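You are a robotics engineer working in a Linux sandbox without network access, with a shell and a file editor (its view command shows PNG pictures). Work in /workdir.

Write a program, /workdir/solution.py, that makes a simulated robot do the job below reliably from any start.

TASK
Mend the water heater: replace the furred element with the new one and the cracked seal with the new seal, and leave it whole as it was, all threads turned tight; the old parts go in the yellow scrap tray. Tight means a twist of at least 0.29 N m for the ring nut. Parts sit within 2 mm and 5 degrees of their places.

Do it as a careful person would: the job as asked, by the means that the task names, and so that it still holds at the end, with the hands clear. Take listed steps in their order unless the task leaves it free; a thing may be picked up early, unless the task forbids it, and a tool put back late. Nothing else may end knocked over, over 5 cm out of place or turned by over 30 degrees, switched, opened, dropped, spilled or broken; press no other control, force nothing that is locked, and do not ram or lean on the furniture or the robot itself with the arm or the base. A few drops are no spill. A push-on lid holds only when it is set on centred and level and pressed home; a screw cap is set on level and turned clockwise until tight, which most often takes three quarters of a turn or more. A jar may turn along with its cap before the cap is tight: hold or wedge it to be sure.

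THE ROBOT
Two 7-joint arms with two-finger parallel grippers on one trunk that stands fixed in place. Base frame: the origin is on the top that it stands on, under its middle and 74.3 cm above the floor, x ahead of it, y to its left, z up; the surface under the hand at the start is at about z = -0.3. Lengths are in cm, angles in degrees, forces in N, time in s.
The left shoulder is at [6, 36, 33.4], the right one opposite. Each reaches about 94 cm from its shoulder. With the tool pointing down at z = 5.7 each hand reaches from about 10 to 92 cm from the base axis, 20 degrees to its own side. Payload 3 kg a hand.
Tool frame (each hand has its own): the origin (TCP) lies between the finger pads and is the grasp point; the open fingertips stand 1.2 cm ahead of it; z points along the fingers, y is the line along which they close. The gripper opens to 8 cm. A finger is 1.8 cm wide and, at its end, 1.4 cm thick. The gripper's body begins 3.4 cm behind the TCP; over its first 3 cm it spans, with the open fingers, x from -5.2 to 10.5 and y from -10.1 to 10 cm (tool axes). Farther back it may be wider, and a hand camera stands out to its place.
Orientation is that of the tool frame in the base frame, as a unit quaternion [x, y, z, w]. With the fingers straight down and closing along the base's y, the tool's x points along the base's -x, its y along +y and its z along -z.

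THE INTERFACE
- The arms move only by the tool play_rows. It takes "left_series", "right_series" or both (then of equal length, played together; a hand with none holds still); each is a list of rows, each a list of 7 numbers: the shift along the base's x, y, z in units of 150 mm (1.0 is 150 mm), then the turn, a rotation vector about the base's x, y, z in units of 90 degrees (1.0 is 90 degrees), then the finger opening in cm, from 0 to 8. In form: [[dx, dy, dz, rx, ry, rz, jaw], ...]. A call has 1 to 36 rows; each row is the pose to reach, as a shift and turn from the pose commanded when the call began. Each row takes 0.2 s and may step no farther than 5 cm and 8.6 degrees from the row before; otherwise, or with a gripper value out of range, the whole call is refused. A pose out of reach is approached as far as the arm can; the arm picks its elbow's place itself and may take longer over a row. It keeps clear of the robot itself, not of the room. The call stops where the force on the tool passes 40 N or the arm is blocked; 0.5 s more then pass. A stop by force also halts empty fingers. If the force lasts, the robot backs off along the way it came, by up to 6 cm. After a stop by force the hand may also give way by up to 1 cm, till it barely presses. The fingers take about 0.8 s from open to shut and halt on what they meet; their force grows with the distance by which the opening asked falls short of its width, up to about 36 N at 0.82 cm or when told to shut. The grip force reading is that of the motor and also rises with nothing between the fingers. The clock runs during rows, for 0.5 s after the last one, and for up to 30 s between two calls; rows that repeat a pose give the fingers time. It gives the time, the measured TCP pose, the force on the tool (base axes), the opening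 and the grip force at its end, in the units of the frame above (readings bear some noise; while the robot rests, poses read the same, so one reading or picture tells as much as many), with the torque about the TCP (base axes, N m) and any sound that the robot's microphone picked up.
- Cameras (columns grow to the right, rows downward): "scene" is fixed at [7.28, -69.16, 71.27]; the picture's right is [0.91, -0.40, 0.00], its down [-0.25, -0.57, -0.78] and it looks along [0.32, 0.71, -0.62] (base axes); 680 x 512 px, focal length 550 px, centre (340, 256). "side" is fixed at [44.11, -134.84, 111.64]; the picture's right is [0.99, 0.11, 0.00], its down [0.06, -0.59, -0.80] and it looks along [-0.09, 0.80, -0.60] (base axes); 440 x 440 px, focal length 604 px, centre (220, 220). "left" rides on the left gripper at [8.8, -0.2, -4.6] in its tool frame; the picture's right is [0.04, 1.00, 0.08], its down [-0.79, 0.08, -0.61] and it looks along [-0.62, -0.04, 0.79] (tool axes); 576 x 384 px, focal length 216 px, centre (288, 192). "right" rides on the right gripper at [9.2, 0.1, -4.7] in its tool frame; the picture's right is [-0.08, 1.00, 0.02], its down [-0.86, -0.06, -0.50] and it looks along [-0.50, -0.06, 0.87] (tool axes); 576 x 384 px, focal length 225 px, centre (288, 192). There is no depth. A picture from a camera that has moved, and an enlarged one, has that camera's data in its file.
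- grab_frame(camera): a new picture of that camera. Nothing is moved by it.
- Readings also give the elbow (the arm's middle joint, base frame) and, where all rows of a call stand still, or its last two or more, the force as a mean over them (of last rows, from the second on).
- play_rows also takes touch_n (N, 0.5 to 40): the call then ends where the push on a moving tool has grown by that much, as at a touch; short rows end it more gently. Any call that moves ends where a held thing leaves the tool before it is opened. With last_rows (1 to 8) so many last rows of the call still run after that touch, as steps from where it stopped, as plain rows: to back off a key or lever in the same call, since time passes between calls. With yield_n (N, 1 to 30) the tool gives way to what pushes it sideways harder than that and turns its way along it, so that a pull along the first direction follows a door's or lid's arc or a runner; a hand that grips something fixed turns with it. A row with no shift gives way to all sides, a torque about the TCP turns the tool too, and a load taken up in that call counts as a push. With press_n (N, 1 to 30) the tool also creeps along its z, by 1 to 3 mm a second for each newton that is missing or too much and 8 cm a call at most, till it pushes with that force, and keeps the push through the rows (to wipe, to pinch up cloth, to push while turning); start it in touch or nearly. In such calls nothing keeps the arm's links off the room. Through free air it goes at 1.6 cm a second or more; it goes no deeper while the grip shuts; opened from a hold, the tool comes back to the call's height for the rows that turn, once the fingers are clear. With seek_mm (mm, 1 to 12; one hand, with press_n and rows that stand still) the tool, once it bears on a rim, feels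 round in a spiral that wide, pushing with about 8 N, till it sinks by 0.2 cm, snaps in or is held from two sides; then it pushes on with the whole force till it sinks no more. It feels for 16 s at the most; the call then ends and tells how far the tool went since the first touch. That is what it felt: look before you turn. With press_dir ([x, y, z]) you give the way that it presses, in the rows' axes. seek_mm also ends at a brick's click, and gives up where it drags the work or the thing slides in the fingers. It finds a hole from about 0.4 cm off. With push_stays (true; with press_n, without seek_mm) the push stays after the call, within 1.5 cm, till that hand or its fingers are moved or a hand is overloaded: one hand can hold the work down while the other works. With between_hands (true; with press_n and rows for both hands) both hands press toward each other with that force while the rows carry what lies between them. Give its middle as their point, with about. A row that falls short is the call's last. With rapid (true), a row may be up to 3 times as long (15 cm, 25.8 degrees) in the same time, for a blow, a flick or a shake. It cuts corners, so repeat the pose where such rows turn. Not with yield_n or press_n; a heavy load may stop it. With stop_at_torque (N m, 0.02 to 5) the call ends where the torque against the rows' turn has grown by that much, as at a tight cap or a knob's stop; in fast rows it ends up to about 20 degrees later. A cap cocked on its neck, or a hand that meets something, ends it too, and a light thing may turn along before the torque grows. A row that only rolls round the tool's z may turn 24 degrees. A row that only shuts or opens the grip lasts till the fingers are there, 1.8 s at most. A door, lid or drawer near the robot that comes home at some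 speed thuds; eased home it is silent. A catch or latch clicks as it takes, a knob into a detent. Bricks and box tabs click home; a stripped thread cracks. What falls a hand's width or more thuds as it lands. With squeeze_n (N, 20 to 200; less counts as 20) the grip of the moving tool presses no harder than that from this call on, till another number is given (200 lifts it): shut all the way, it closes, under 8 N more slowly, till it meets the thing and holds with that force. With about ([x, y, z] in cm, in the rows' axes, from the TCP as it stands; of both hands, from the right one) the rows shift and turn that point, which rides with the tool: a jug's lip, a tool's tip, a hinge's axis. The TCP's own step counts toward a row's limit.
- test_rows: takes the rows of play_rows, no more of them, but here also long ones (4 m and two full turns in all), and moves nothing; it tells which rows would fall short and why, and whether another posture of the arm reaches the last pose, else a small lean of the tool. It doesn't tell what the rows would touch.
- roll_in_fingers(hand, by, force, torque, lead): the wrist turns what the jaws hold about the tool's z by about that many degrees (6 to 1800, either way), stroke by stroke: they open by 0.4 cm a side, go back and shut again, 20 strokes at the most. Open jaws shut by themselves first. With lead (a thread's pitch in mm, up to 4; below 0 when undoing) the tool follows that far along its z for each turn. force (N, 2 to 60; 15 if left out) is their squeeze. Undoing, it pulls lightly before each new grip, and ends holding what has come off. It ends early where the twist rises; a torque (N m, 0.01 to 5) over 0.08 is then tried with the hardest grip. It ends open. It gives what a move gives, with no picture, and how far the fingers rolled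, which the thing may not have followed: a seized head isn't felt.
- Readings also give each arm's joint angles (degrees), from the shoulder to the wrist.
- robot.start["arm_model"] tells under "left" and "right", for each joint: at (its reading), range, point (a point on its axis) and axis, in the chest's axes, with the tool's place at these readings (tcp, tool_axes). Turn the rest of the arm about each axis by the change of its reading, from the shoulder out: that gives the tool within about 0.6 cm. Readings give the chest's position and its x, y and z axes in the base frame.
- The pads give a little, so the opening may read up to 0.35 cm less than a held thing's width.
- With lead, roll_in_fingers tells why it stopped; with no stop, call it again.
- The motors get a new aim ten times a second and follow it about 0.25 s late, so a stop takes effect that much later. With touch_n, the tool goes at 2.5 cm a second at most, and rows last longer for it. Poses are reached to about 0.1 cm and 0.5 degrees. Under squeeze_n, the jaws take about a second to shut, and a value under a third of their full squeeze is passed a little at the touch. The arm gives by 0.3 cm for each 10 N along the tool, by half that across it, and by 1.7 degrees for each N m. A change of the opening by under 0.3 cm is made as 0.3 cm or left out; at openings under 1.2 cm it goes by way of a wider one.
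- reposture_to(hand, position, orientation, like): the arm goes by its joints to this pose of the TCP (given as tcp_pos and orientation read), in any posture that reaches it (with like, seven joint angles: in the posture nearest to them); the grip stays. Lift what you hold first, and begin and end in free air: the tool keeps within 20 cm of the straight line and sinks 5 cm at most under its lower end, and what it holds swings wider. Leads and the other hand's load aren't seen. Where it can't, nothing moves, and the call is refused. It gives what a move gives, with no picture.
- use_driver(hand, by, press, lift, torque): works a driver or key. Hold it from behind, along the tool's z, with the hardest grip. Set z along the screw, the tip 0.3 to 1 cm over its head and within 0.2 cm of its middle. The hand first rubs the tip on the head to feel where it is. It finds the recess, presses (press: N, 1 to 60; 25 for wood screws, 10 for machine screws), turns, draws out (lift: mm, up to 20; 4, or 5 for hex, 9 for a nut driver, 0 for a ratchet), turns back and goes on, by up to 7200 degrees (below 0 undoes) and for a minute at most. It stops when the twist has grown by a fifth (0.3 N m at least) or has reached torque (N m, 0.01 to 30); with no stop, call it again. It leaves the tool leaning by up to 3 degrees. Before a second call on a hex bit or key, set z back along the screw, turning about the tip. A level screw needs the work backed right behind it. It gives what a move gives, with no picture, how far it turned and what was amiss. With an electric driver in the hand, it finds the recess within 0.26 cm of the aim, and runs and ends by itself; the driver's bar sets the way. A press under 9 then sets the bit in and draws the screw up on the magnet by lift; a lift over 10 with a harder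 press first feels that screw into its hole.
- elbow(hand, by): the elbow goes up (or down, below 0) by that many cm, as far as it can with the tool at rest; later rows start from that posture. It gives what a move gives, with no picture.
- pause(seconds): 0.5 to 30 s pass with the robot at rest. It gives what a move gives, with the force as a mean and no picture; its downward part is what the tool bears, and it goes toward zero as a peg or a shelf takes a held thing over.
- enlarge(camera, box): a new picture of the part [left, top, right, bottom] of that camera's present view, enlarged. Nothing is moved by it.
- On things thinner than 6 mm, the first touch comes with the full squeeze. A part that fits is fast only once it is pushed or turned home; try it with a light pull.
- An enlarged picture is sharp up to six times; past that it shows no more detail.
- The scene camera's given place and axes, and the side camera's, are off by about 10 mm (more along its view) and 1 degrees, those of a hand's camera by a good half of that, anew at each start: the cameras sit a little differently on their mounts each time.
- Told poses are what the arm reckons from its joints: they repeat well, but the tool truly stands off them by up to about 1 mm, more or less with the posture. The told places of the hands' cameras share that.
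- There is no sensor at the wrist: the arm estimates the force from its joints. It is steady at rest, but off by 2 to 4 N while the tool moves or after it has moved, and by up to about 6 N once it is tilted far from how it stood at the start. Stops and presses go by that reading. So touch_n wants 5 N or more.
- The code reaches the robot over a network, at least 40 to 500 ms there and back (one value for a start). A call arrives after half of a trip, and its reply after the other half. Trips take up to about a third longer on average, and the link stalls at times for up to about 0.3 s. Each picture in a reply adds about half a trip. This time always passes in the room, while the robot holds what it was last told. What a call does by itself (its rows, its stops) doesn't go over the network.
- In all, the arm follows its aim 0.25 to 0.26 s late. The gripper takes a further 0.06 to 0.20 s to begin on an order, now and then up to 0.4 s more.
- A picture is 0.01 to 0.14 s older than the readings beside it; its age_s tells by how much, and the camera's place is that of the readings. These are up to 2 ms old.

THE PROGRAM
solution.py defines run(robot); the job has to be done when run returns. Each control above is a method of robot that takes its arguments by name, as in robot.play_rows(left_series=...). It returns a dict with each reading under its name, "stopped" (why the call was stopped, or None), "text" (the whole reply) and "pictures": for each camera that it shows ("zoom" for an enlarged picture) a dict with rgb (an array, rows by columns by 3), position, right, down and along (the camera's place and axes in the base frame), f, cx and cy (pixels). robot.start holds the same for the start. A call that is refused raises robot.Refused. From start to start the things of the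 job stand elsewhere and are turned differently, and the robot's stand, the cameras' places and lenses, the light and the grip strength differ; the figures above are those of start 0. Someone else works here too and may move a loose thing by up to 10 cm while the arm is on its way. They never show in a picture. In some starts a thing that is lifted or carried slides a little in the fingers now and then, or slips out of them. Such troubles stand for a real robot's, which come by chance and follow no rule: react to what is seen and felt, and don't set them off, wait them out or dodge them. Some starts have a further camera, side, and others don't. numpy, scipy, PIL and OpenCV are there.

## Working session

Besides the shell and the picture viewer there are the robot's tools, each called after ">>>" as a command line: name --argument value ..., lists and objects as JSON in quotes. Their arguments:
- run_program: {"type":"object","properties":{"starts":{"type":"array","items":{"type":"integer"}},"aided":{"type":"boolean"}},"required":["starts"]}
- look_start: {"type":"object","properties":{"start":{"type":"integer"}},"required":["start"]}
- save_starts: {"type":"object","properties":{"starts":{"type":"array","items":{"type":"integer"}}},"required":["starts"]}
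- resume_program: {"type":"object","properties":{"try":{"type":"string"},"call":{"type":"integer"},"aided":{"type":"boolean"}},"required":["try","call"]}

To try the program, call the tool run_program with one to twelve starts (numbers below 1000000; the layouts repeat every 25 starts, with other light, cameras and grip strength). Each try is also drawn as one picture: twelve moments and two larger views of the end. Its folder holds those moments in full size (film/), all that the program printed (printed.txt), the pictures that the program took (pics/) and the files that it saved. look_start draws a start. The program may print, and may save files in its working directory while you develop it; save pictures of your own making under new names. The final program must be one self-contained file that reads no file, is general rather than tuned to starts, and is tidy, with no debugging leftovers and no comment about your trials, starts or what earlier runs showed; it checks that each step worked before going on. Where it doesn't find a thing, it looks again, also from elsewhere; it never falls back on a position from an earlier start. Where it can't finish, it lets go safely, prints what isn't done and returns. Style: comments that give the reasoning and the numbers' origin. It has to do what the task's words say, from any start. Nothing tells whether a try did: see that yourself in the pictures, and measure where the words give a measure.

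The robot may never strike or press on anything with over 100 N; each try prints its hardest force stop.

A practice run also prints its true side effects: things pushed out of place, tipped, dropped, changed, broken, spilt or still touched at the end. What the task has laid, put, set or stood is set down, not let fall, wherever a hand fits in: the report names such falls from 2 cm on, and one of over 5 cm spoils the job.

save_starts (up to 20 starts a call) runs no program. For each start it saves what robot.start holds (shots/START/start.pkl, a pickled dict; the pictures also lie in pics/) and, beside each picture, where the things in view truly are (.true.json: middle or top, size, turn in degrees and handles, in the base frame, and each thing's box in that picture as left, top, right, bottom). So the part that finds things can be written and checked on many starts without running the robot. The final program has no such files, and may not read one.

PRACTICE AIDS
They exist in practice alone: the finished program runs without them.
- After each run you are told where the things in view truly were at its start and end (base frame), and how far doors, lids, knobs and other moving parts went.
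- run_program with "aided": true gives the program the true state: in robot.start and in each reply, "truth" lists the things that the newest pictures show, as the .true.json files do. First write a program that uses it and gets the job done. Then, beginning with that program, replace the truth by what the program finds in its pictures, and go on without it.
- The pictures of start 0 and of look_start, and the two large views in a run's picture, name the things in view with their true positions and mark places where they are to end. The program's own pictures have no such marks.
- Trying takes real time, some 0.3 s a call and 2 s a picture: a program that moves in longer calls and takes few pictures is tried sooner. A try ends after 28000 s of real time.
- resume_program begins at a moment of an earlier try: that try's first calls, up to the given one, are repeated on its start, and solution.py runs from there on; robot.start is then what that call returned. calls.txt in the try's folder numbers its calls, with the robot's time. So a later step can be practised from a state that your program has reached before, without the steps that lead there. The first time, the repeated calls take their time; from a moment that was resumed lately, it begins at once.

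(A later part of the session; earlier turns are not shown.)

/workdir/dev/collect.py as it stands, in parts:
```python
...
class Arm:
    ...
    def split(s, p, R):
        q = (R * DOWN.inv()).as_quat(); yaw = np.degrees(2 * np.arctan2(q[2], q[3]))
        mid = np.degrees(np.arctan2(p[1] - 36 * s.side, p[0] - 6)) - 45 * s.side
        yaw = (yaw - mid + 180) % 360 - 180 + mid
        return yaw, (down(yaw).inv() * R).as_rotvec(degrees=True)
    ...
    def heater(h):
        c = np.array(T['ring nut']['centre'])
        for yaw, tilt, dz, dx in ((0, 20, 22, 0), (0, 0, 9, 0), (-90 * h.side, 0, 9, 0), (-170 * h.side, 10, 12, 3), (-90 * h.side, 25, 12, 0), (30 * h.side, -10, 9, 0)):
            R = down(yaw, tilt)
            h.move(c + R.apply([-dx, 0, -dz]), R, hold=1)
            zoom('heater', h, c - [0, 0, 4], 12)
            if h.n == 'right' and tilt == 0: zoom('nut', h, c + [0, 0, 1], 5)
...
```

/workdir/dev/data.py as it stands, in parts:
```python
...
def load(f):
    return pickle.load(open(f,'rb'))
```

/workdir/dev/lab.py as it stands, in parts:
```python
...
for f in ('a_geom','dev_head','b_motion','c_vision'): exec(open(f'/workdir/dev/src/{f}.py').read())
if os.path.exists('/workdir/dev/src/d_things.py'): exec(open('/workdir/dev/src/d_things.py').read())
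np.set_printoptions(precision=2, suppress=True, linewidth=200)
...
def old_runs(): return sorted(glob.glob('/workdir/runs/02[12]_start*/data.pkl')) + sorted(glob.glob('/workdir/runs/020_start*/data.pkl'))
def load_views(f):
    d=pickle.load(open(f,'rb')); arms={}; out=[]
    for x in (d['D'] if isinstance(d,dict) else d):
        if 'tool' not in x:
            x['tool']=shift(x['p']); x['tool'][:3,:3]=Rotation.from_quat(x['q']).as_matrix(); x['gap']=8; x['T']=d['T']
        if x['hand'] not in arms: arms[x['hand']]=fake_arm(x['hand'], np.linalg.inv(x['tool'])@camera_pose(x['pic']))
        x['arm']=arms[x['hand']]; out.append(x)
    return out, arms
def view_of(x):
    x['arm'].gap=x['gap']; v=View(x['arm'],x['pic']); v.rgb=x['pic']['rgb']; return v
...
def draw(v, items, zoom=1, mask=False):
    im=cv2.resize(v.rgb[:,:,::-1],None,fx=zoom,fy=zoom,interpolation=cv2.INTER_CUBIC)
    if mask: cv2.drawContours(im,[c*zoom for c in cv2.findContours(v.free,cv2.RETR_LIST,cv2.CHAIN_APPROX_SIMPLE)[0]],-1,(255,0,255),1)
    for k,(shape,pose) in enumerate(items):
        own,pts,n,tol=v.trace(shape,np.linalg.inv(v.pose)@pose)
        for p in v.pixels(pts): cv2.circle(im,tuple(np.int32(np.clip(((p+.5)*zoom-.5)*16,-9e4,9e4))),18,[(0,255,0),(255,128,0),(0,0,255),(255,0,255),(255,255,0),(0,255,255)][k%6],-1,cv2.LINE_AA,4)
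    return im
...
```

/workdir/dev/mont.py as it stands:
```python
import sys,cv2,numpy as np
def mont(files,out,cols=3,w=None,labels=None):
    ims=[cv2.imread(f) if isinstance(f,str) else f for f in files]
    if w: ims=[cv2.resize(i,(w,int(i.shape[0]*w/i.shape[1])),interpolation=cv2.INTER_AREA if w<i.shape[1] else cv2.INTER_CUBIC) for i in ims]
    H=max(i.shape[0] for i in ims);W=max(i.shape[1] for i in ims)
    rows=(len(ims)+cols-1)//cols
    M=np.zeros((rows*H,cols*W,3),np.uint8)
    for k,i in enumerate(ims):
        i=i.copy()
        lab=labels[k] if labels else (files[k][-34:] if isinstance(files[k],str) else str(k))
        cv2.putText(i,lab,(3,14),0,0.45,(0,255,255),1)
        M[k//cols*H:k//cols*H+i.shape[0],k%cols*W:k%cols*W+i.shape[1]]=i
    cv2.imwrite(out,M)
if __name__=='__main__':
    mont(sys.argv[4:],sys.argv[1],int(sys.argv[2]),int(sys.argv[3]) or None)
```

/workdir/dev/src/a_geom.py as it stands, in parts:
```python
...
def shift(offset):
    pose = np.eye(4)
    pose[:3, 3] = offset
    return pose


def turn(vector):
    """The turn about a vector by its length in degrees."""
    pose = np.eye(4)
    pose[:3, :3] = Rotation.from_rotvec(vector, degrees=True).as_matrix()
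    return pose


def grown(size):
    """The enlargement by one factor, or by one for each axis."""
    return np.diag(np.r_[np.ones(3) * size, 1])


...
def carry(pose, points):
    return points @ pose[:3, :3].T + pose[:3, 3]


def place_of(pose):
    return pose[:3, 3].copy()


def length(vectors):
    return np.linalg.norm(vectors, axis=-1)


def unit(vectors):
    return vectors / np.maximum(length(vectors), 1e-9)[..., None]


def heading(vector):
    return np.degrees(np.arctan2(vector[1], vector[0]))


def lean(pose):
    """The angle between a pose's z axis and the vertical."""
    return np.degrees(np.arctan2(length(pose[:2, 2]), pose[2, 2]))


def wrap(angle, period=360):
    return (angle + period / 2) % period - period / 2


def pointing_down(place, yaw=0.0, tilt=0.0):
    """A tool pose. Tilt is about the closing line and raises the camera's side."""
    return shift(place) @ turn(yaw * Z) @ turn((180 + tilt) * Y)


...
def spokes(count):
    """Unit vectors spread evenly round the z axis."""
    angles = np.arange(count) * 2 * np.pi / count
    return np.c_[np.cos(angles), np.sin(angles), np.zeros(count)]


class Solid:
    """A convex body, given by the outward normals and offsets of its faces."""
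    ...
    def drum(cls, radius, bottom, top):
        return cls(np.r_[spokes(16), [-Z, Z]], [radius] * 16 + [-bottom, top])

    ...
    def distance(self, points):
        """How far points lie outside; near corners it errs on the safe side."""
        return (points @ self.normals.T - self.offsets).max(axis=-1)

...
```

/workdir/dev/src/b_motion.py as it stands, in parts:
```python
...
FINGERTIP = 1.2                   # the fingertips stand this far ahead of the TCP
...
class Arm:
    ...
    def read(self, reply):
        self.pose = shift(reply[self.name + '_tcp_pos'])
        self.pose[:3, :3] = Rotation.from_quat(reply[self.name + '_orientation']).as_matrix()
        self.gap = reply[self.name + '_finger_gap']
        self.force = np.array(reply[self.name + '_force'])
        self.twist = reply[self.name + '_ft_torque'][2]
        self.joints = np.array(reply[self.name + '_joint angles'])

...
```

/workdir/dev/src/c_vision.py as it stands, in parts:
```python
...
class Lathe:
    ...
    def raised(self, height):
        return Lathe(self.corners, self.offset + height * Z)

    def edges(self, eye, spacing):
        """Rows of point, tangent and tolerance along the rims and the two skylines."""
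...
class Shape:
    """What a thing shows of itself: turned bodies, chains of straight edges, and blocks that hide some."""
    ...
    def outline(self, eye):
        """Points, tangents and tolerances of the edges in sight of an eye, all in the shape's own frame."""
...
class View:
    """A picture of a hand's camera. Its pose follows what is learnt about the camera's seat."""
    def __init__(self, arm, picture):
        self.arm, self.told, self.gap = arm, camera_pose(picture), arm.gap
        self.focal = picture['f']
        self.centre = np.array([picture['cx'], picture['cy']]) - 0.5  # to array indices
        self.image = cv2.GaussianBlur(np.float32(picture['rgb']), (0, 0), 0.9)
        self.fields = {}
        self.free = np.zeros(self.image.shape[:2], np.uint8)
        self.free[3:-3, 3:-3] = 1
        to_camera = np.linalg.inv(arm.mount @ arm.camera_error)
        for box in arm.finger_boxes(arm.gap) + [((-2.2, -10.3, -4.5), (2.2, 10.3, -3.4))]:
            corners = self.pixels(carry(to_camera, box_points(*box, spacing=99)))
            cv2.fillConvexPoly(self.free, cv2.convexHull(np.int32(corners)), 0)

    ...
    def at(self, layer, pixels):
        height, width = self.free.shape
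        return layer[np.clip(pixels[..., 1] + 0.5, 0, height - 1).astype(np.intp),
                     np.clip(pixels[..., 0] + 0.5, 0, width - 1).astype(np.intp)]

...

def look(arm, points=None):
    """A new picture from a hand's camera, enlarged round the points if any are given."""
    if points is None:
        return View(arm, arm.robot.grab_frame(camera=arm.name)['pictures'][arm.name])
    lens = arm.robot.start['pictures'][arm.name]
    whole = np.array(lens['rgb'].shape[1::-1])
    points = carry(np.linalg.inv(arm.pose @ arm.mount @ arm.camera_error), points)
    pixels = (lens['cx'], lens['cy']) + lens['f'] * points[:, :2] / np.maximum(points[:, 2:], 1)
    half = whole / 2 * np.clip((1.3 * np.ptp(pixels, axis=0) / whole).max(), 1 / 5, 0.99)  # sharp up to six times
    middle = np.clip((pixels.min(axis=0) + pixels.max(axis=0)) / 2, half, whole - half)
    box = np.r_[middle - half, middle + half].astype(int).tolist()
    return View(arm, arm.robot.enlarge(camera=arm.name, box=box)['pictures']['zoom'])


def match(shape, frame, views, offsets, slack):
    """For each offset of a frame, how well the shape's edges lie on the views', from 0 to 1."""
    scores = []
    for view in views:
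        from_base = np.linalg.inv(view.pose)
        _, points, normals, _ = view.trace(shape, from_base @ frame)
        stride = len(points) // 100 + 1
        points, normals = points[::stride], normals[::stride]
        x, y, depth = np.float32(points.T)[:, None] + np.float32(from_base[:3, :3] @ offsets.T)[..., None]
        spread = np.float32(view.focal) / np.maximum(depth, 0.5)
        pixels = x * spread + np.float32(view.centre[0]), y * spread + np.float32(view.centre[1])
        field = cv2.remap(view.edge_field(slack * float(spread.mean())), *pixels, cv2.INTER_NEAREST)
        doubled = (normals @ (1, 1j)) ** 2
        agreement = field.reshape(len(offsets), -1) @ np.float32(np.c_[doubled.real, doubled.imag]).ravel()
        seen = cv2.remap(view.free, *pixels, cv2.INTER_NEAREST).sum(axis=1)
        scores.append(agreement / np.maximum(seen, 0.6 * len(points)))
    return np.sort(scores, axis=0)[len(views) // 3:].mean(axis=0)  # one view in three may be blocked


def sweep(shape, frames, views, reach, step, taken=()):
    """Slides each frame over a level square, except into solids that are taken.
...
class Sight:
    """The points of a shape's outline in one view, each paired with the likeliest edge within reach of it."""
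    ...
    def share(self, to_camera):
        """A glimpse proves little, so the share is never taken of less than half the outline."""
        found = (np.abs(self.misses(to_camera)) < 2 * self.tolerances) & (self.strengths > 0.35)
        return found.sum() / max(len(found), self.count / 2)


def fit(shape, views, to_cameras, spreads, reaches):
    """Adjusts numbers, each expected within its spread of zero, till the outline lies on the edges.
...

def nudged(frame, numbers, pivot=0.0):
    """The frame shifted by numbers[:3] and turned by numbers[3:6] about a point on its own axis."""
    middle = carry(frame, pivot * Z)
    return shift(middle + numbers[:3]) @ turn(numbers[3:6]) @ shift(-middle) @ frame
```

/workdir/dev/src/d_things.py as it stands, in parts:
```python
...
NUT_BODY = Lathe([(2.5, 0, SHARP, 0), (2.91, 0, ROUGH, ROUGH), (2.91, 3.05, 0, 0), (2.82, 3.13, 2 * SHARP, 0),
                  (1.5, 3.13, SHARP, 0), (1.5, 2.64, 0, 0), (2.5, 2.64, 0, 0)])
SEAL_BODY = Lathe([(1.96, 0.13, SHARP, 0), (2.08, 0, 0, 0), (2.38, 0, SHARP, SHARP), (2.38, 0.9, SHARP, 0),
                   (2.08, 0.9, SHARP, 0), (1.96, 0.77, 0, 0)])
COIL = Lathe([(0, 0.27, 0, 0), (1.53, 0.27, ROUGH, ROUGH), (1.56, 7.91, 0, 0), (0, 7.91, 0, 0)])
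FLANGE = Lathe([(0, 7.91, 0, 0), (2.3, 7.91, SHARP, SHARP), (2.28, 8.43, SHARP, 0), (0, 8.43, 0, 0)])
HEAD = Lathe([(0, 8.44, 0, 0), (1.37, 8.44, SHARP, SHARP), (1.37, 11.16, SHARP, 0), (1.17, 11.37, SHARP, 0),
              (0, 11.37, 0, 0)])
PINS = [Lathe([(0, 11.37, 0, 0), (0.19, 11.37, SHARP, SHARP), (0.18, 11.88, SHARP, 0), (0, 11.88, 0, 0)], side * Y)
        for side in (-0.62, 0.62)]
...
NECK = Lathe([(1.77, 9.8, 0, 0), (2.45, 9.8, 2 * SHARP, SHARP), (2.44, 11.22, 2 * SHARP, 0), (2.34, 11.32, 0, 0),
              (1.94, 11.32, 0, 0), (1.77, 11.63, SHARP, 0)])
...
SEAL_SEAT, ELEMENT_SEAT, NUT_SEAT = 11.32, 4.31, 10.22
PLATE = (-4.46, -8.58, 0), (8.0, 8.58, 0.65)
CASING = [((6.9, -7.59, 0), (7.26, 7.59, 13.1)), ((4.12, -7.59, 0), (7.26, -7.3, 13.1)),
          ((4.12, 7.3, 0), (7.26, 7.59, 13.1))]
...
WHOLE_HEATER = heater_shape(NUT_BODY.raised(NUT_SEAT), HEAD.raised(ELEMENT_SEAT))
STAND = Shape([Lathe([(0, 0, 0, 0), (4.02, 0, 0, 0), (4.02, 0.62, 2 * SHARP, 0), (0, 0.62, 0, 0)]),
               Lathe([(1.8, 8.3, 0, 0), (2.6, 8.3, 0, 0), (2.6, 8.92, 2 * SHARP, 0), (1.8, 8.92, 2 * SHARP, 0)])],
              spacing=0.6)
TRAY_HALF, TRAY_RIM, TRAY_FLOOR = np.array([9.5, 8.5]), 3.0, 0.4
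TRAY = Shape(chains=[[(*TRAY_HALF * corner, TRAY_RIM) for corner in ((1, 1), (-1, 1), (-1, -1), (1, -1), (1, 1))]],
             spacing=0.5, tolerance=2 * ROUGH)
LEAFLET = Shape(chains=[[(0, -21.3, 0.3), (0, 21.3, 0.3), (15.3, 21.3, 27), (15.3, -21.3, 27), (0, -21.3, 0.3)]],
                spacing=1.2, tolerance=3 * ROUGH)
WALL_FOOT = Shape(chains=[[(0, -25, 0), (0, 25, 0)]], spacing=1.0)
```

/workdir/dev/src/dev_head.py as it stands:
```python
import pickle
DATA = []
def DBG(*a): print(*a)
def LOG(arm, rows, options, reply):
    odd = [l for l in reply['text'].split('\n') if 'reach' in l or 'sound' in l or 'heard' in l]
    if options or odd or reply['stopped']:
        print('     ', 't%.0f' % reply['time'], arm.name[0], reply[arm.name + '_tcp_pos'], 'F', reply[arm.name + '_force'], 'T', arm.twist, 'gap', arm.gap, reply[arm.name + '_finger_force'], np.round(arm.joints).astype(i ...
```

```bash
cd /workdir && python3 - <<'E'
p='dev/src/c_vision.py'; s=open(p).read()
old=s[s.index('def look('):s.index('def match(')]
s=s.replace(old,'''def look(arm, shape=None, frame=None):
    """A new picture from a hand's camera, enlarged round a shape if one is given."""
    if shape is None:
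        return View(arm, arm.robot.grab_frame(camera=arm.name)['pictures'][arm.name])
    lens = arm.robot.start['pictures'][arm.name]
    whole = np.array(lens['rgb'].shape[1::-1])
    to_camera = np.linalg.inv(arm.pose @ arm.mount @ arm.camera_error) @ frame
    points = carry(to_camera, shape.outline(place_of(np.linalg.inv(to_camera)))[0])
    points = np.r_[points + (1.2, 1.2, 0), points - (1.2, 1.2, 0)]  # it may not be quite where it is thought to be
    pixels = (lens['cx'], lens['cy']) + lens['f'] * points[:, :2] / np.maximum(points[:, 2:], 1)
    half = whole / 2 * np.clip((np.ptp(pixels, axis=0) / whole).max(), 1 / 5, 0.99)  # sharp up to six times
    middle = np.clip((pixels.min(axis=0) + pixels.max(axis=0)) / 2, half, whole - half)
    box = np.r_[middle - half, middle + half].astype(int).tolist()
    return View(arm, arm.robot.enlarge(camera=arm.name, box=box)['pictures']['zoom'])


''')
s=s[:s.index('def nudged(')]+'''def nudged(pose, numbers, pivot=0.0):
    """The pose shifted by numbers[:3], and turned by numbers[3:6] in its own axes about a point on its z axis."""
    return shift(numbers[:3]) @ pose @ shift(pivot * Z) @ turn(numbers[3:6]) @ shift(-pivot * Z)
'''
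s=s.replace("        self.fields = {}\n","        self.fields = {}\n        SNAP(self, picture)  # DEV\n")
open(p,'w').write(s)
E
cat > dev/src/e_bench.py <<'E'


# ----------------------------------------------------------------------------
# What is known about the bench
# ----------------------------------------------------------------------------

# Shares of a thing's outline that lie on edges. In plain sight about nine tenths do;
# laid over other things, about half can be made to.
LIKELY, SEEN, SURE = 0.55, 0.62, 0.8

Sighting = namedtuple('Sighting', 'pose size shares')


class Thing:
    """Something that stands flat on the bench: its looks, its bulk and where it was last seen."""

    SPREADS = (1, 1, 0, 0, 0, 5)  # how far a first guess at its pose may be off
    SMALL = False                 # whether it takes an enlarged picture to be sure of it

    def __init__(self, name, shape, solids, step, yaws=(0,), stretches=()):
        self.name, self.shape, self.solids = name, shape, solids
        self.step, self.yaws = step, yaws                # how finely the bench is searched for it
        self.stretches = np.reshape(stretches, (-1, 3))  # the ways in which its size is unknown
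        self.pose, self.size, self.middle, self.found = None, np.ones(3), 0.0, False

    @property
    def frame(self):
        return self.pose @ grown(self.size)

    def rests(self):
        """The ways it may lie on a level surface, in groups, the likeliest first."""
        return [[turn(yaw * Z) for yaw in self.yaws]]

    def measure(self, pose, views, reach):
        """Refines a guess at its pose that is right within reach."""
        def guess(numbers):
            return nudged(pose, numbers, self.middle), self.size * (1 + numbers[6:] @ self.stretches)

        def to_cameras(numbers):
            better, size = guess(numbers)
            return np.linalg.inv([view.pose for view in views]) @ better @ grown(size)

        spreads = self.SPREADS + (0.05,) * len(self.stretches)
        numbers, shares = fit(self.shape, views, to_cameras, spreads, np.geomspace(reach, 0.1, 8))
        return Sighting(*guess(numbers), shares)

    def accept(self, sighting):
        self.pose, self.size, self.found = sighting.pose, sighting.size, True
        CHECK(self, sighting)  # DEV

    def shows_in(self, view):
        """Whether a view shows it where it was last seen."""
        to_camera = np.linalg.inv(view.pose) @ self.frame
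        return Sight(view, self.shape, to_camera, 0.2).share(to_camera) > SEEN


class Part(Thing):
    """A round part of the heater. Each kind states:

    LATHES   its shape
    SEAT     the height of its foot in the heater
    SLEEVE   how far it slides into or over the heater on the way there
    WIDTH    what the fingers read when they hold it; OPENING, how far they open for it
    RESTS    the leans at which it may come to lie; STAGES, those at which it may be set down
    grips()  the TCP's height over its foot and distance from its axis, the best first
    """

    SPREADS = (0.5, 0.5, 0.5, 4, 4, 0)
    SMALL = True

    def __init__(self, name, size):
        drums = [(lathe.corners[:, 0].max(), lathe.corners[:, 1].min(), lathe.corners[:, 1].max())
                 for lathe in self.LATHES]
        super().__init__(name, Shape(self.LATHES), [Solid.drum(*drum) for drum in drums], step=0.4)
        self.scale, self.size = size, np.full(3, size)
        self.hull = size * np.concatenate([spokes(12) * drum[0] + z * Z for drum in drums for z in drum[1:]] + [[0 * Z]])
        self.middle = self.hull[:, 2].max() / 2

    def resting(self, tip):
        """Its pose when it leans by tip and touches a level surface, with its middle over the origin."""
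        pose = turn(tip * Y) @ shift(-self.middle * Z)
        return shift(-carry(pose, self.hull)[:, 2].min() * Z) @ pose

    def rests(self):
        return [[turn(yaw * Z) @ self.resting(tip) for yaw in range(0, 360, 12 if tip % 180 else 360)]
                for tip in self.RESTS]

    def locate(self, views, guesses=()):
        """Measures it close to its last pose, or else to one of the guesses. Returns whether it is there."""
        sightings = [self.measure(self.pose, views, 0.6)]
        if sightings[0].shares[-1] < SURE:
            frames = [shift(height * Z) @ pose @ grown(self.size)
                      for pose in (self.pose, *guesses) for height in (-1, -0.5, 0, 0.5)]
            sightings += [self.measure(frame @ grown(1 / self.size), views, 0.8)
                          for frame in sweep(self.shape, frames, views[-1:], 1.5, 0.2)[:3]]
        best = max(sightings, key=lambda sighting: sighting.shares[-1])
        if best.shares[-1] > SEEN:
            self.accept(best)
        else: DBG('  not located', self.name, best.shares, place_of(best.pose))  # DEV
        return best.shares[-1] > SEEN

    def grasps(self):
        """Rows of cost, a label shared by grasps that differ only by a turn about its axis, and tool pose."""
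        level = heading(self.pose[2]) if 20 < lean(self.pose) < 160 else 0  # this yaw closes the fingers level
        rows = []
        for (rank, (height, aside)), tilt in itertools.product(enumerate(self.grips()), range(-180, 180, 10)):
            grip = pointing_down(height * Z, level, tilt) @ shift(aside * Y)
            for yaw in range(0, 360, 15):
                tool = self.pose @ turn(yaw * Z) @ grip
                slant = 180 - lean(tool)
                if slant < 58 and abs(tool[2, 1]) < (0.35 if level == 0 else 0.1):
                    rows.append((slant / 4 + rank, (rank, tilt), tool))
        return rows

    def fills(self, gap):
        """Whether the fingers' gap fits it: the pads give by up to 0.35 cm, and its width varies round it."""
        return abs(gap - self.WIDTH * self.scale) < min(0.4, self.WIDTH / 2)


class Nut(Part):
    LATHES, SEAT, SLEEVE, WIDTH, OPENING = [NUT_BODY], NUT_SEAT, 6.0, 5.75, 8.0
    # It falls onto its foot from a lean of 20 degrees, and onto its side from 100.
    RESTS, STAGES = (0, 180, 90, 20, 160), (0, 10, 20, 90, 100)

    def grips(self):
        # On the heater the element's pins stand SLEEVE over the nut's foot, and the gripper's
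        # body, 3.4 cm behind the TCP, has to stay 0.45 cm above them.
        return [(self.SLEEVE * self.scale - 2.95, 0), (1.7, 0), (0.5, 0)]


class Element(Part):
    LATHES, SEAT, SLEEVE, WIDTH, OPENING = [COIL, FLANGE, HEAD], ELEMENT_SEAT, 7.9, 2.72, 5.5
    # Lying, it rests on its flange and its tip, 85 degrees from upright, unless one end is propped up.
    RESTS, STAGES = (0, 85, 70, 100), (0, 85)

    def grips(self):
        return [(10.3 * self.scale, 0)]  # the head, with the fingertips 0.7 cm above the flange

    def find_pins(self, views):
        """Turns its pose about its axis till the y axis runs through the two pins."""
        pins = Shape(PINS, spacing=0.1)
        frames = [self.frame @ turn(yaw * Z) for yaw in range(-90, 90, 6)]
        frame = max(frames, key=lambda each: match(pins, each, views, np.zeros((1, 3)), 0.06)[0])
        from_base = np.linalg.inv([view.pose for view in views])
        numbers, shares = fit(pins, views, lambda trial: from_base @ nudged(frame, trial),
                              (0.03, 0.03, 0.03, 0, 0, 5), (0.12, 0.08, 0.05, 0.05))
        self.pose = frame @ turn(numbers[3:]) @ grown(1 / self.size)
        CHECK(self, Sighting(self.pose, self.size, shares), 'pins')  # DEV


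class Seal(Part):
    LATHES, SEAT, SLEEVE, WIDTH, OPENING = [SEAL_BODY], SEAL_SEAT, 0.3, 0.43, 1.8
    RESTS, STAGES = (0, 25, 45), (0,)

    def grips(self):
        # By its wall, so that it stays round, with the fingertips 0.3 or 0.5 cm above its foot:
        # the heater's spigot stands 0.3 cm high inside it.
        return [(FINGERTIP + over, side * 2.17 * self.scale) for over in (0.3, 0.5) for side in (1, -1)]


class Bench:
    """The things on the bench, and the room that they leave."""

    def __init__(self):
        self.heater = Thing('heater', WHOLE_HEATER, HEATER_SOLIDS, 1.0, range(-60, 61, 10))  # open side to the robot
        self.leaflet = Thing('leaflet', LEAFLET, LEAFLET_SOLIDS, 1.0, range(-40, 41, 5), [(1, 1, 1)])
        self.wall = Thing('wall', WALL_FOOT, [Solid([-X], [0])], 1.0, range(-20, 21, 2))
        self.tray = Thing('scrap tray', TRAY, TRAY_SOLIDS, 1.0, range(0, 180, 8), [X, Y])
        self.stand = Thing('element stand', STAND, STAND_SOLIDS, 0.5, stretches=[(1, 1, 1)])
        self.level = 0.0  # the robot stands on the bench, so this is right within a centimetre
        self.parts, self.stack = [], []  # all five parts; those in the heater, in the order they go in

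    def stock(self):
        """Adds the parts. They are made for this heater, so they share its size."""
        size = self.heater.size[0]
        self.nut = Nut('ring nut', size)
        self.old_seal, self.new_seal = Seal('cracked seal', size), Seal('new seal', size)
        self.old_element, self.new_element = Element('furred element', size), Element('new element', size)
        self.stack = [self.old_seal, self.old_element, self.nut]
        self.parts = self.stack + [self.new_seal, self.new_element]
        for part in self.stack:
            part.pose, part.found = self.seat(part), True

    def seat(self, part):
        return self.heater.pose @ shift(part.SEAT * part.scale * Z)

    def loose_things(self):
        return [self.leaflet, self.tray, self.stand] + [part for part in self.parts if part not in self.stack]

    def heater_shape(self):
        if not self.parts or self.nut in self.stack:
            return WHOLE_HEATER
        return heater_shape(NECK, *[lathe.raised(part.SEAT) for part in self.stack for lathe in part.LATHES])

    def solids(self, without=None):
        """All that stands on the bench, the robot's camera mast and the feet of its arms included."""
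        things = [self.heater, self.leaflet, self.wall, self.tray, self.stand] + self.parts
        return ROBOT_SOLIDS + [solid.at(thing.frame) for thing in things if thing.found and thing is not without
                               for solid in thing.solids]

    def haunts(self, thing):
        """Where to look for a thing, the likeliest places first: poses, and how far round them."""
        rests = thing.rests()
        floor = self.level + (0.3 if thing.SMALL else 0)  # a part may lie in the tray or on the heater's plate
        if thing is self.wall:  # it is beyond the hands' starting places
            yield [shift((80, y, floor)) @ rest for y in (-25, 25) for rest in rests[0]], 20
            return
        if thing.SMALL and not any(type(part) is type(thing) for part in self.stack):
            yield [shift(height * Z) @ self.seat(thing) for height in np.arange(0, thing.SLEEVE + 0.5, 0.5)], 1.5
        if thing.pose is not None:
            for group in rests:
                yield [shift((*thing.pose[:2, 3], floor)) @ rest for rest in group], 15
        for group in rests[:3]:  # all that the arms reach, in squares of 24 cm
            yield [shift((x, y, floor)) @ rest for x in (14, 38, 62) for y in range(-48, 49, 24) for rest in group], 12

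    def free_places(self, part, tips, shoulders):
        """Rows of cost and pose for a part on the bare bench: roomy, near the heater, in easy reach."""
        ticks = np.arange(-27, 28, 3)
        spots = place_of(self.heater.pose) + [(x, y, 0) for x in ticks for y in ticks]
        room = np.min([solid.distance(spots + 0.3 * Z) for solid in self.solids(without=part)], axis=0)
        costs = 2 * np.maximum(0, 10 - room) + 0.1 * length(spots - place_of(self.heater.pose))
        for shoulder in shoulders:  # an arm is at ease from 36 to 68 cm out
            costs += 0.5 * np.maximum(0, abs(length((spots - shoulder)[:, :2]) - 52) - 16)
        best = [index for index in np.argsort(costs) if room[index] > max(part.middle, 3) + 1][:10]
        places = []
        for index, tip, yaw in itertools.product(best, tips, range(0, 360, 20)):
            # A part laid down is to be taken again from its upper end, so that end should face the robot.
            facing = abs(wrap(yaw - 180)) / 10 if tip > 45 else tip
            places.append((costs[index] + facing, shift(spots[index]) @ turn(yaw * Z) @ part.resting(tip)))
        return places

    def tray_places(self, part, tip):
        """Rows of cost and pose for a part wholly on the tray's floor, which ends 1.5 cm inside its rim."""
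        half = TRAY_HALF * self.tray.size[:2] - 1.5
        shares = np.linspace(-1, 1, 5)
        places = []
        for x, y, yaw in itertools.product(shares, shares, range(0, 360, 20)):
            pose = shift((*(half - 2.7) * (x, y), TRAY_FLOOR)) @ turn(yaw * Z) @ part.resting(tip)
            if (np.abs(carry(pose, part.hull)[:, :2]) < half).all():
                places.append((np.hypot(x, y), self.tray.pose @ pose))
        return places
E
python3 - <<'E'
p='/workdir/dev/src/d_things.py'; s=open(p).read()
s=s.replace("PLATE = (-4.46, -8.58, 0), (8.0, 8.58, 0.65)\n","")
s=s.replace("STAND = Shape(",'''HEATER_SOLIDS = [Solid.box((-4.46, -8.58, 0), (8.0, 8.58, 0.65)),   # plate
                 Solid.box((4.12, -7.59, 0), (7.26, 7.59, 13.1)),   # casing
                 Solid.box((-1.0, -5.5, 0), (5.0, 5.5, 9.5)),       # pipes
                 Solid.drum(2.5, 0, SEAL_SEAT), Solid.drum(1.9, 0, 11.63)]

STAND = Shape(''')
s=s.replace("TRAY_HALF, TRAY_RIM","STAND_SOLIDS = [Solid.drum(4.1, 0, 0.7), Solid.drum(2.8, 0, 9.0)]\n\nTRAY_HALF, TRAY_RIM",1)
s=s.replace("LEAFLET = Shape(",'''TRAY_SOLIDS = [Solid.box((*-TRAY_HALF, 0), (*TRAY_HALF, TRAY_FLOOR))] + [
    Solid.box(low, (*TRAY_HALF, TRAY_RIM)).at(turn(yaw * Z))
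    for low in ((8.6, -8.5, 0), (-9.5, 7.6, 0)) for yaw in (0, 180)]

# The leaflet leans back on an easel; its frame is at the middle of its lower edge.
LEAFLET = Shape(''')
s=s.replace("WALL_FOOT = ",'''LEAFLET_SOLIDS = [Solid([unit(np.array([-27, 0, 15.3])), X, Y, -Y, Z], [0.8, 19.6, 21.8, 21.8, 27.5])]

WALL_FOOT = ''')
s+='''ROBOT_SOLIDS = [Solid.drum(6, -2, 10), Solid.drum(4, -2, 100)] + [
    solid.at(shift((6, side, 0))) for side in (-36, 36)
    for solid in (Solid.drum(8, -2, 25), Solid.box((-12, -10.5, -2), (10.5, 10.5, 1)))]
'''
open(p,'w').write(s)
E
cat > /tmp/v3.py <<'E'
exec(open('/workdir/dev/lab.py').read())
CAL=pickle.load(open('/workdir/dev/cal.pkl','rb'))
ims=[]
def boxshape(lo,hi):
    c=[(lo[0],lo[1]),(hi[0],lo[1]),(hi[0],hi[1]),(lo[0],hi[1]),(lo[0],lo[1])]
    return Shape(chains=[[(x,y,z) for x,y in c] for z in (hi[2],)],spacing=.5)
for f in old_runs()[:12:3]:
    D,arms=load_views(f); k=int(f.split('start')[1].split('/')[0]); C=CAL[k]
    for a in arms.values(): a.camera_error=C[a.name]
    V=[view_of(x) for x in D if x['tag']=='survey']
    ims.append(draw(V[1],[(boxshape((-12,-10.5,0),(10.5,10.5,0)),shift((6,y,0))) for y in (-36,36)]))
    H=[view_of(x) for x in D if x['tag']=='heater']
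    for v in (H[1],H[2]): ims.append(draw(v,[(boxshape((-1,-5.5,0),(5,5.5,9.5)),C['P']@grown(C['s']))]))
mont(ims,'/tmp/m.png',3)
for f in sorted(glob.glob('/workdir/shots/*/start.pkl'))[:8]:
    st=pickle.load(open(f,'rb')); print(st['chest position'],st['arm_model']['left']['point'][0],st['arm_model']['right']['point'][0], st['left_tcp_pos'], st['right_tcp_pos'])
E
cat >> dev/src/dev_head.py <<'E'
def SNAP(view, picture): pass
def CHECK(*a): pass
E
rm -f /tmp/m.png; python3 /tmp/v3.py
```

```text
[0.01, 0.03, 33.39] [6.0, 36.0, 0.0] [6.0, -36.0, 0.0] [59.63, 24.75, 36.66] [61.69, -27.06, 38.03]
[-0.01, 0.0, 33.39] [6.0, 36.0, 0.0] [6.0, -36.0, 0.0] [49.93, 33.11, 39.19] [57.29, -35.97, 38.98]
[-0.01, -0.01, 33.42] [6.0, 36.0, 0.0] [6.0, -36.0, 0.0] [51.1, 44.33, 39.49] [51.23, -3.66, 36.84]
[0.02, -0.0, 33.38] [6.0, 36.0, 0.0] [6.0, -36.0, 0.0] [49.95, 23.22, 39.26] [52.39, -25.91, 34.16]
[-0.01, 0.0, 33.41] [6.0, 36.0, 0.0] [6.0, -36.0, 0.0] [51.45, 16.22, 39.66] [58.27, -28.24, 40.75]
[0.0, -0.02, 33.39] [6.0, 36.0, 0.0] [6.0, -36.0, 0.0] [51.46, 19.62, 29.93] [51.79, -29.6, 37.58]
[-0.0, 0.0, 33.39] [6.0, 36.0, 0.0] [6.0, -36.0, 0.0] [50.92, 18.73, 32.28] [52.09, -31.81, 30.65]
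[-0.01, 0.01, 33.41] [6.0, 36.0, 0.0] [6.0, -36.0, 0.0] [64.9, 21.64, 36.23] [46.81, -31.73, 36.61]
```

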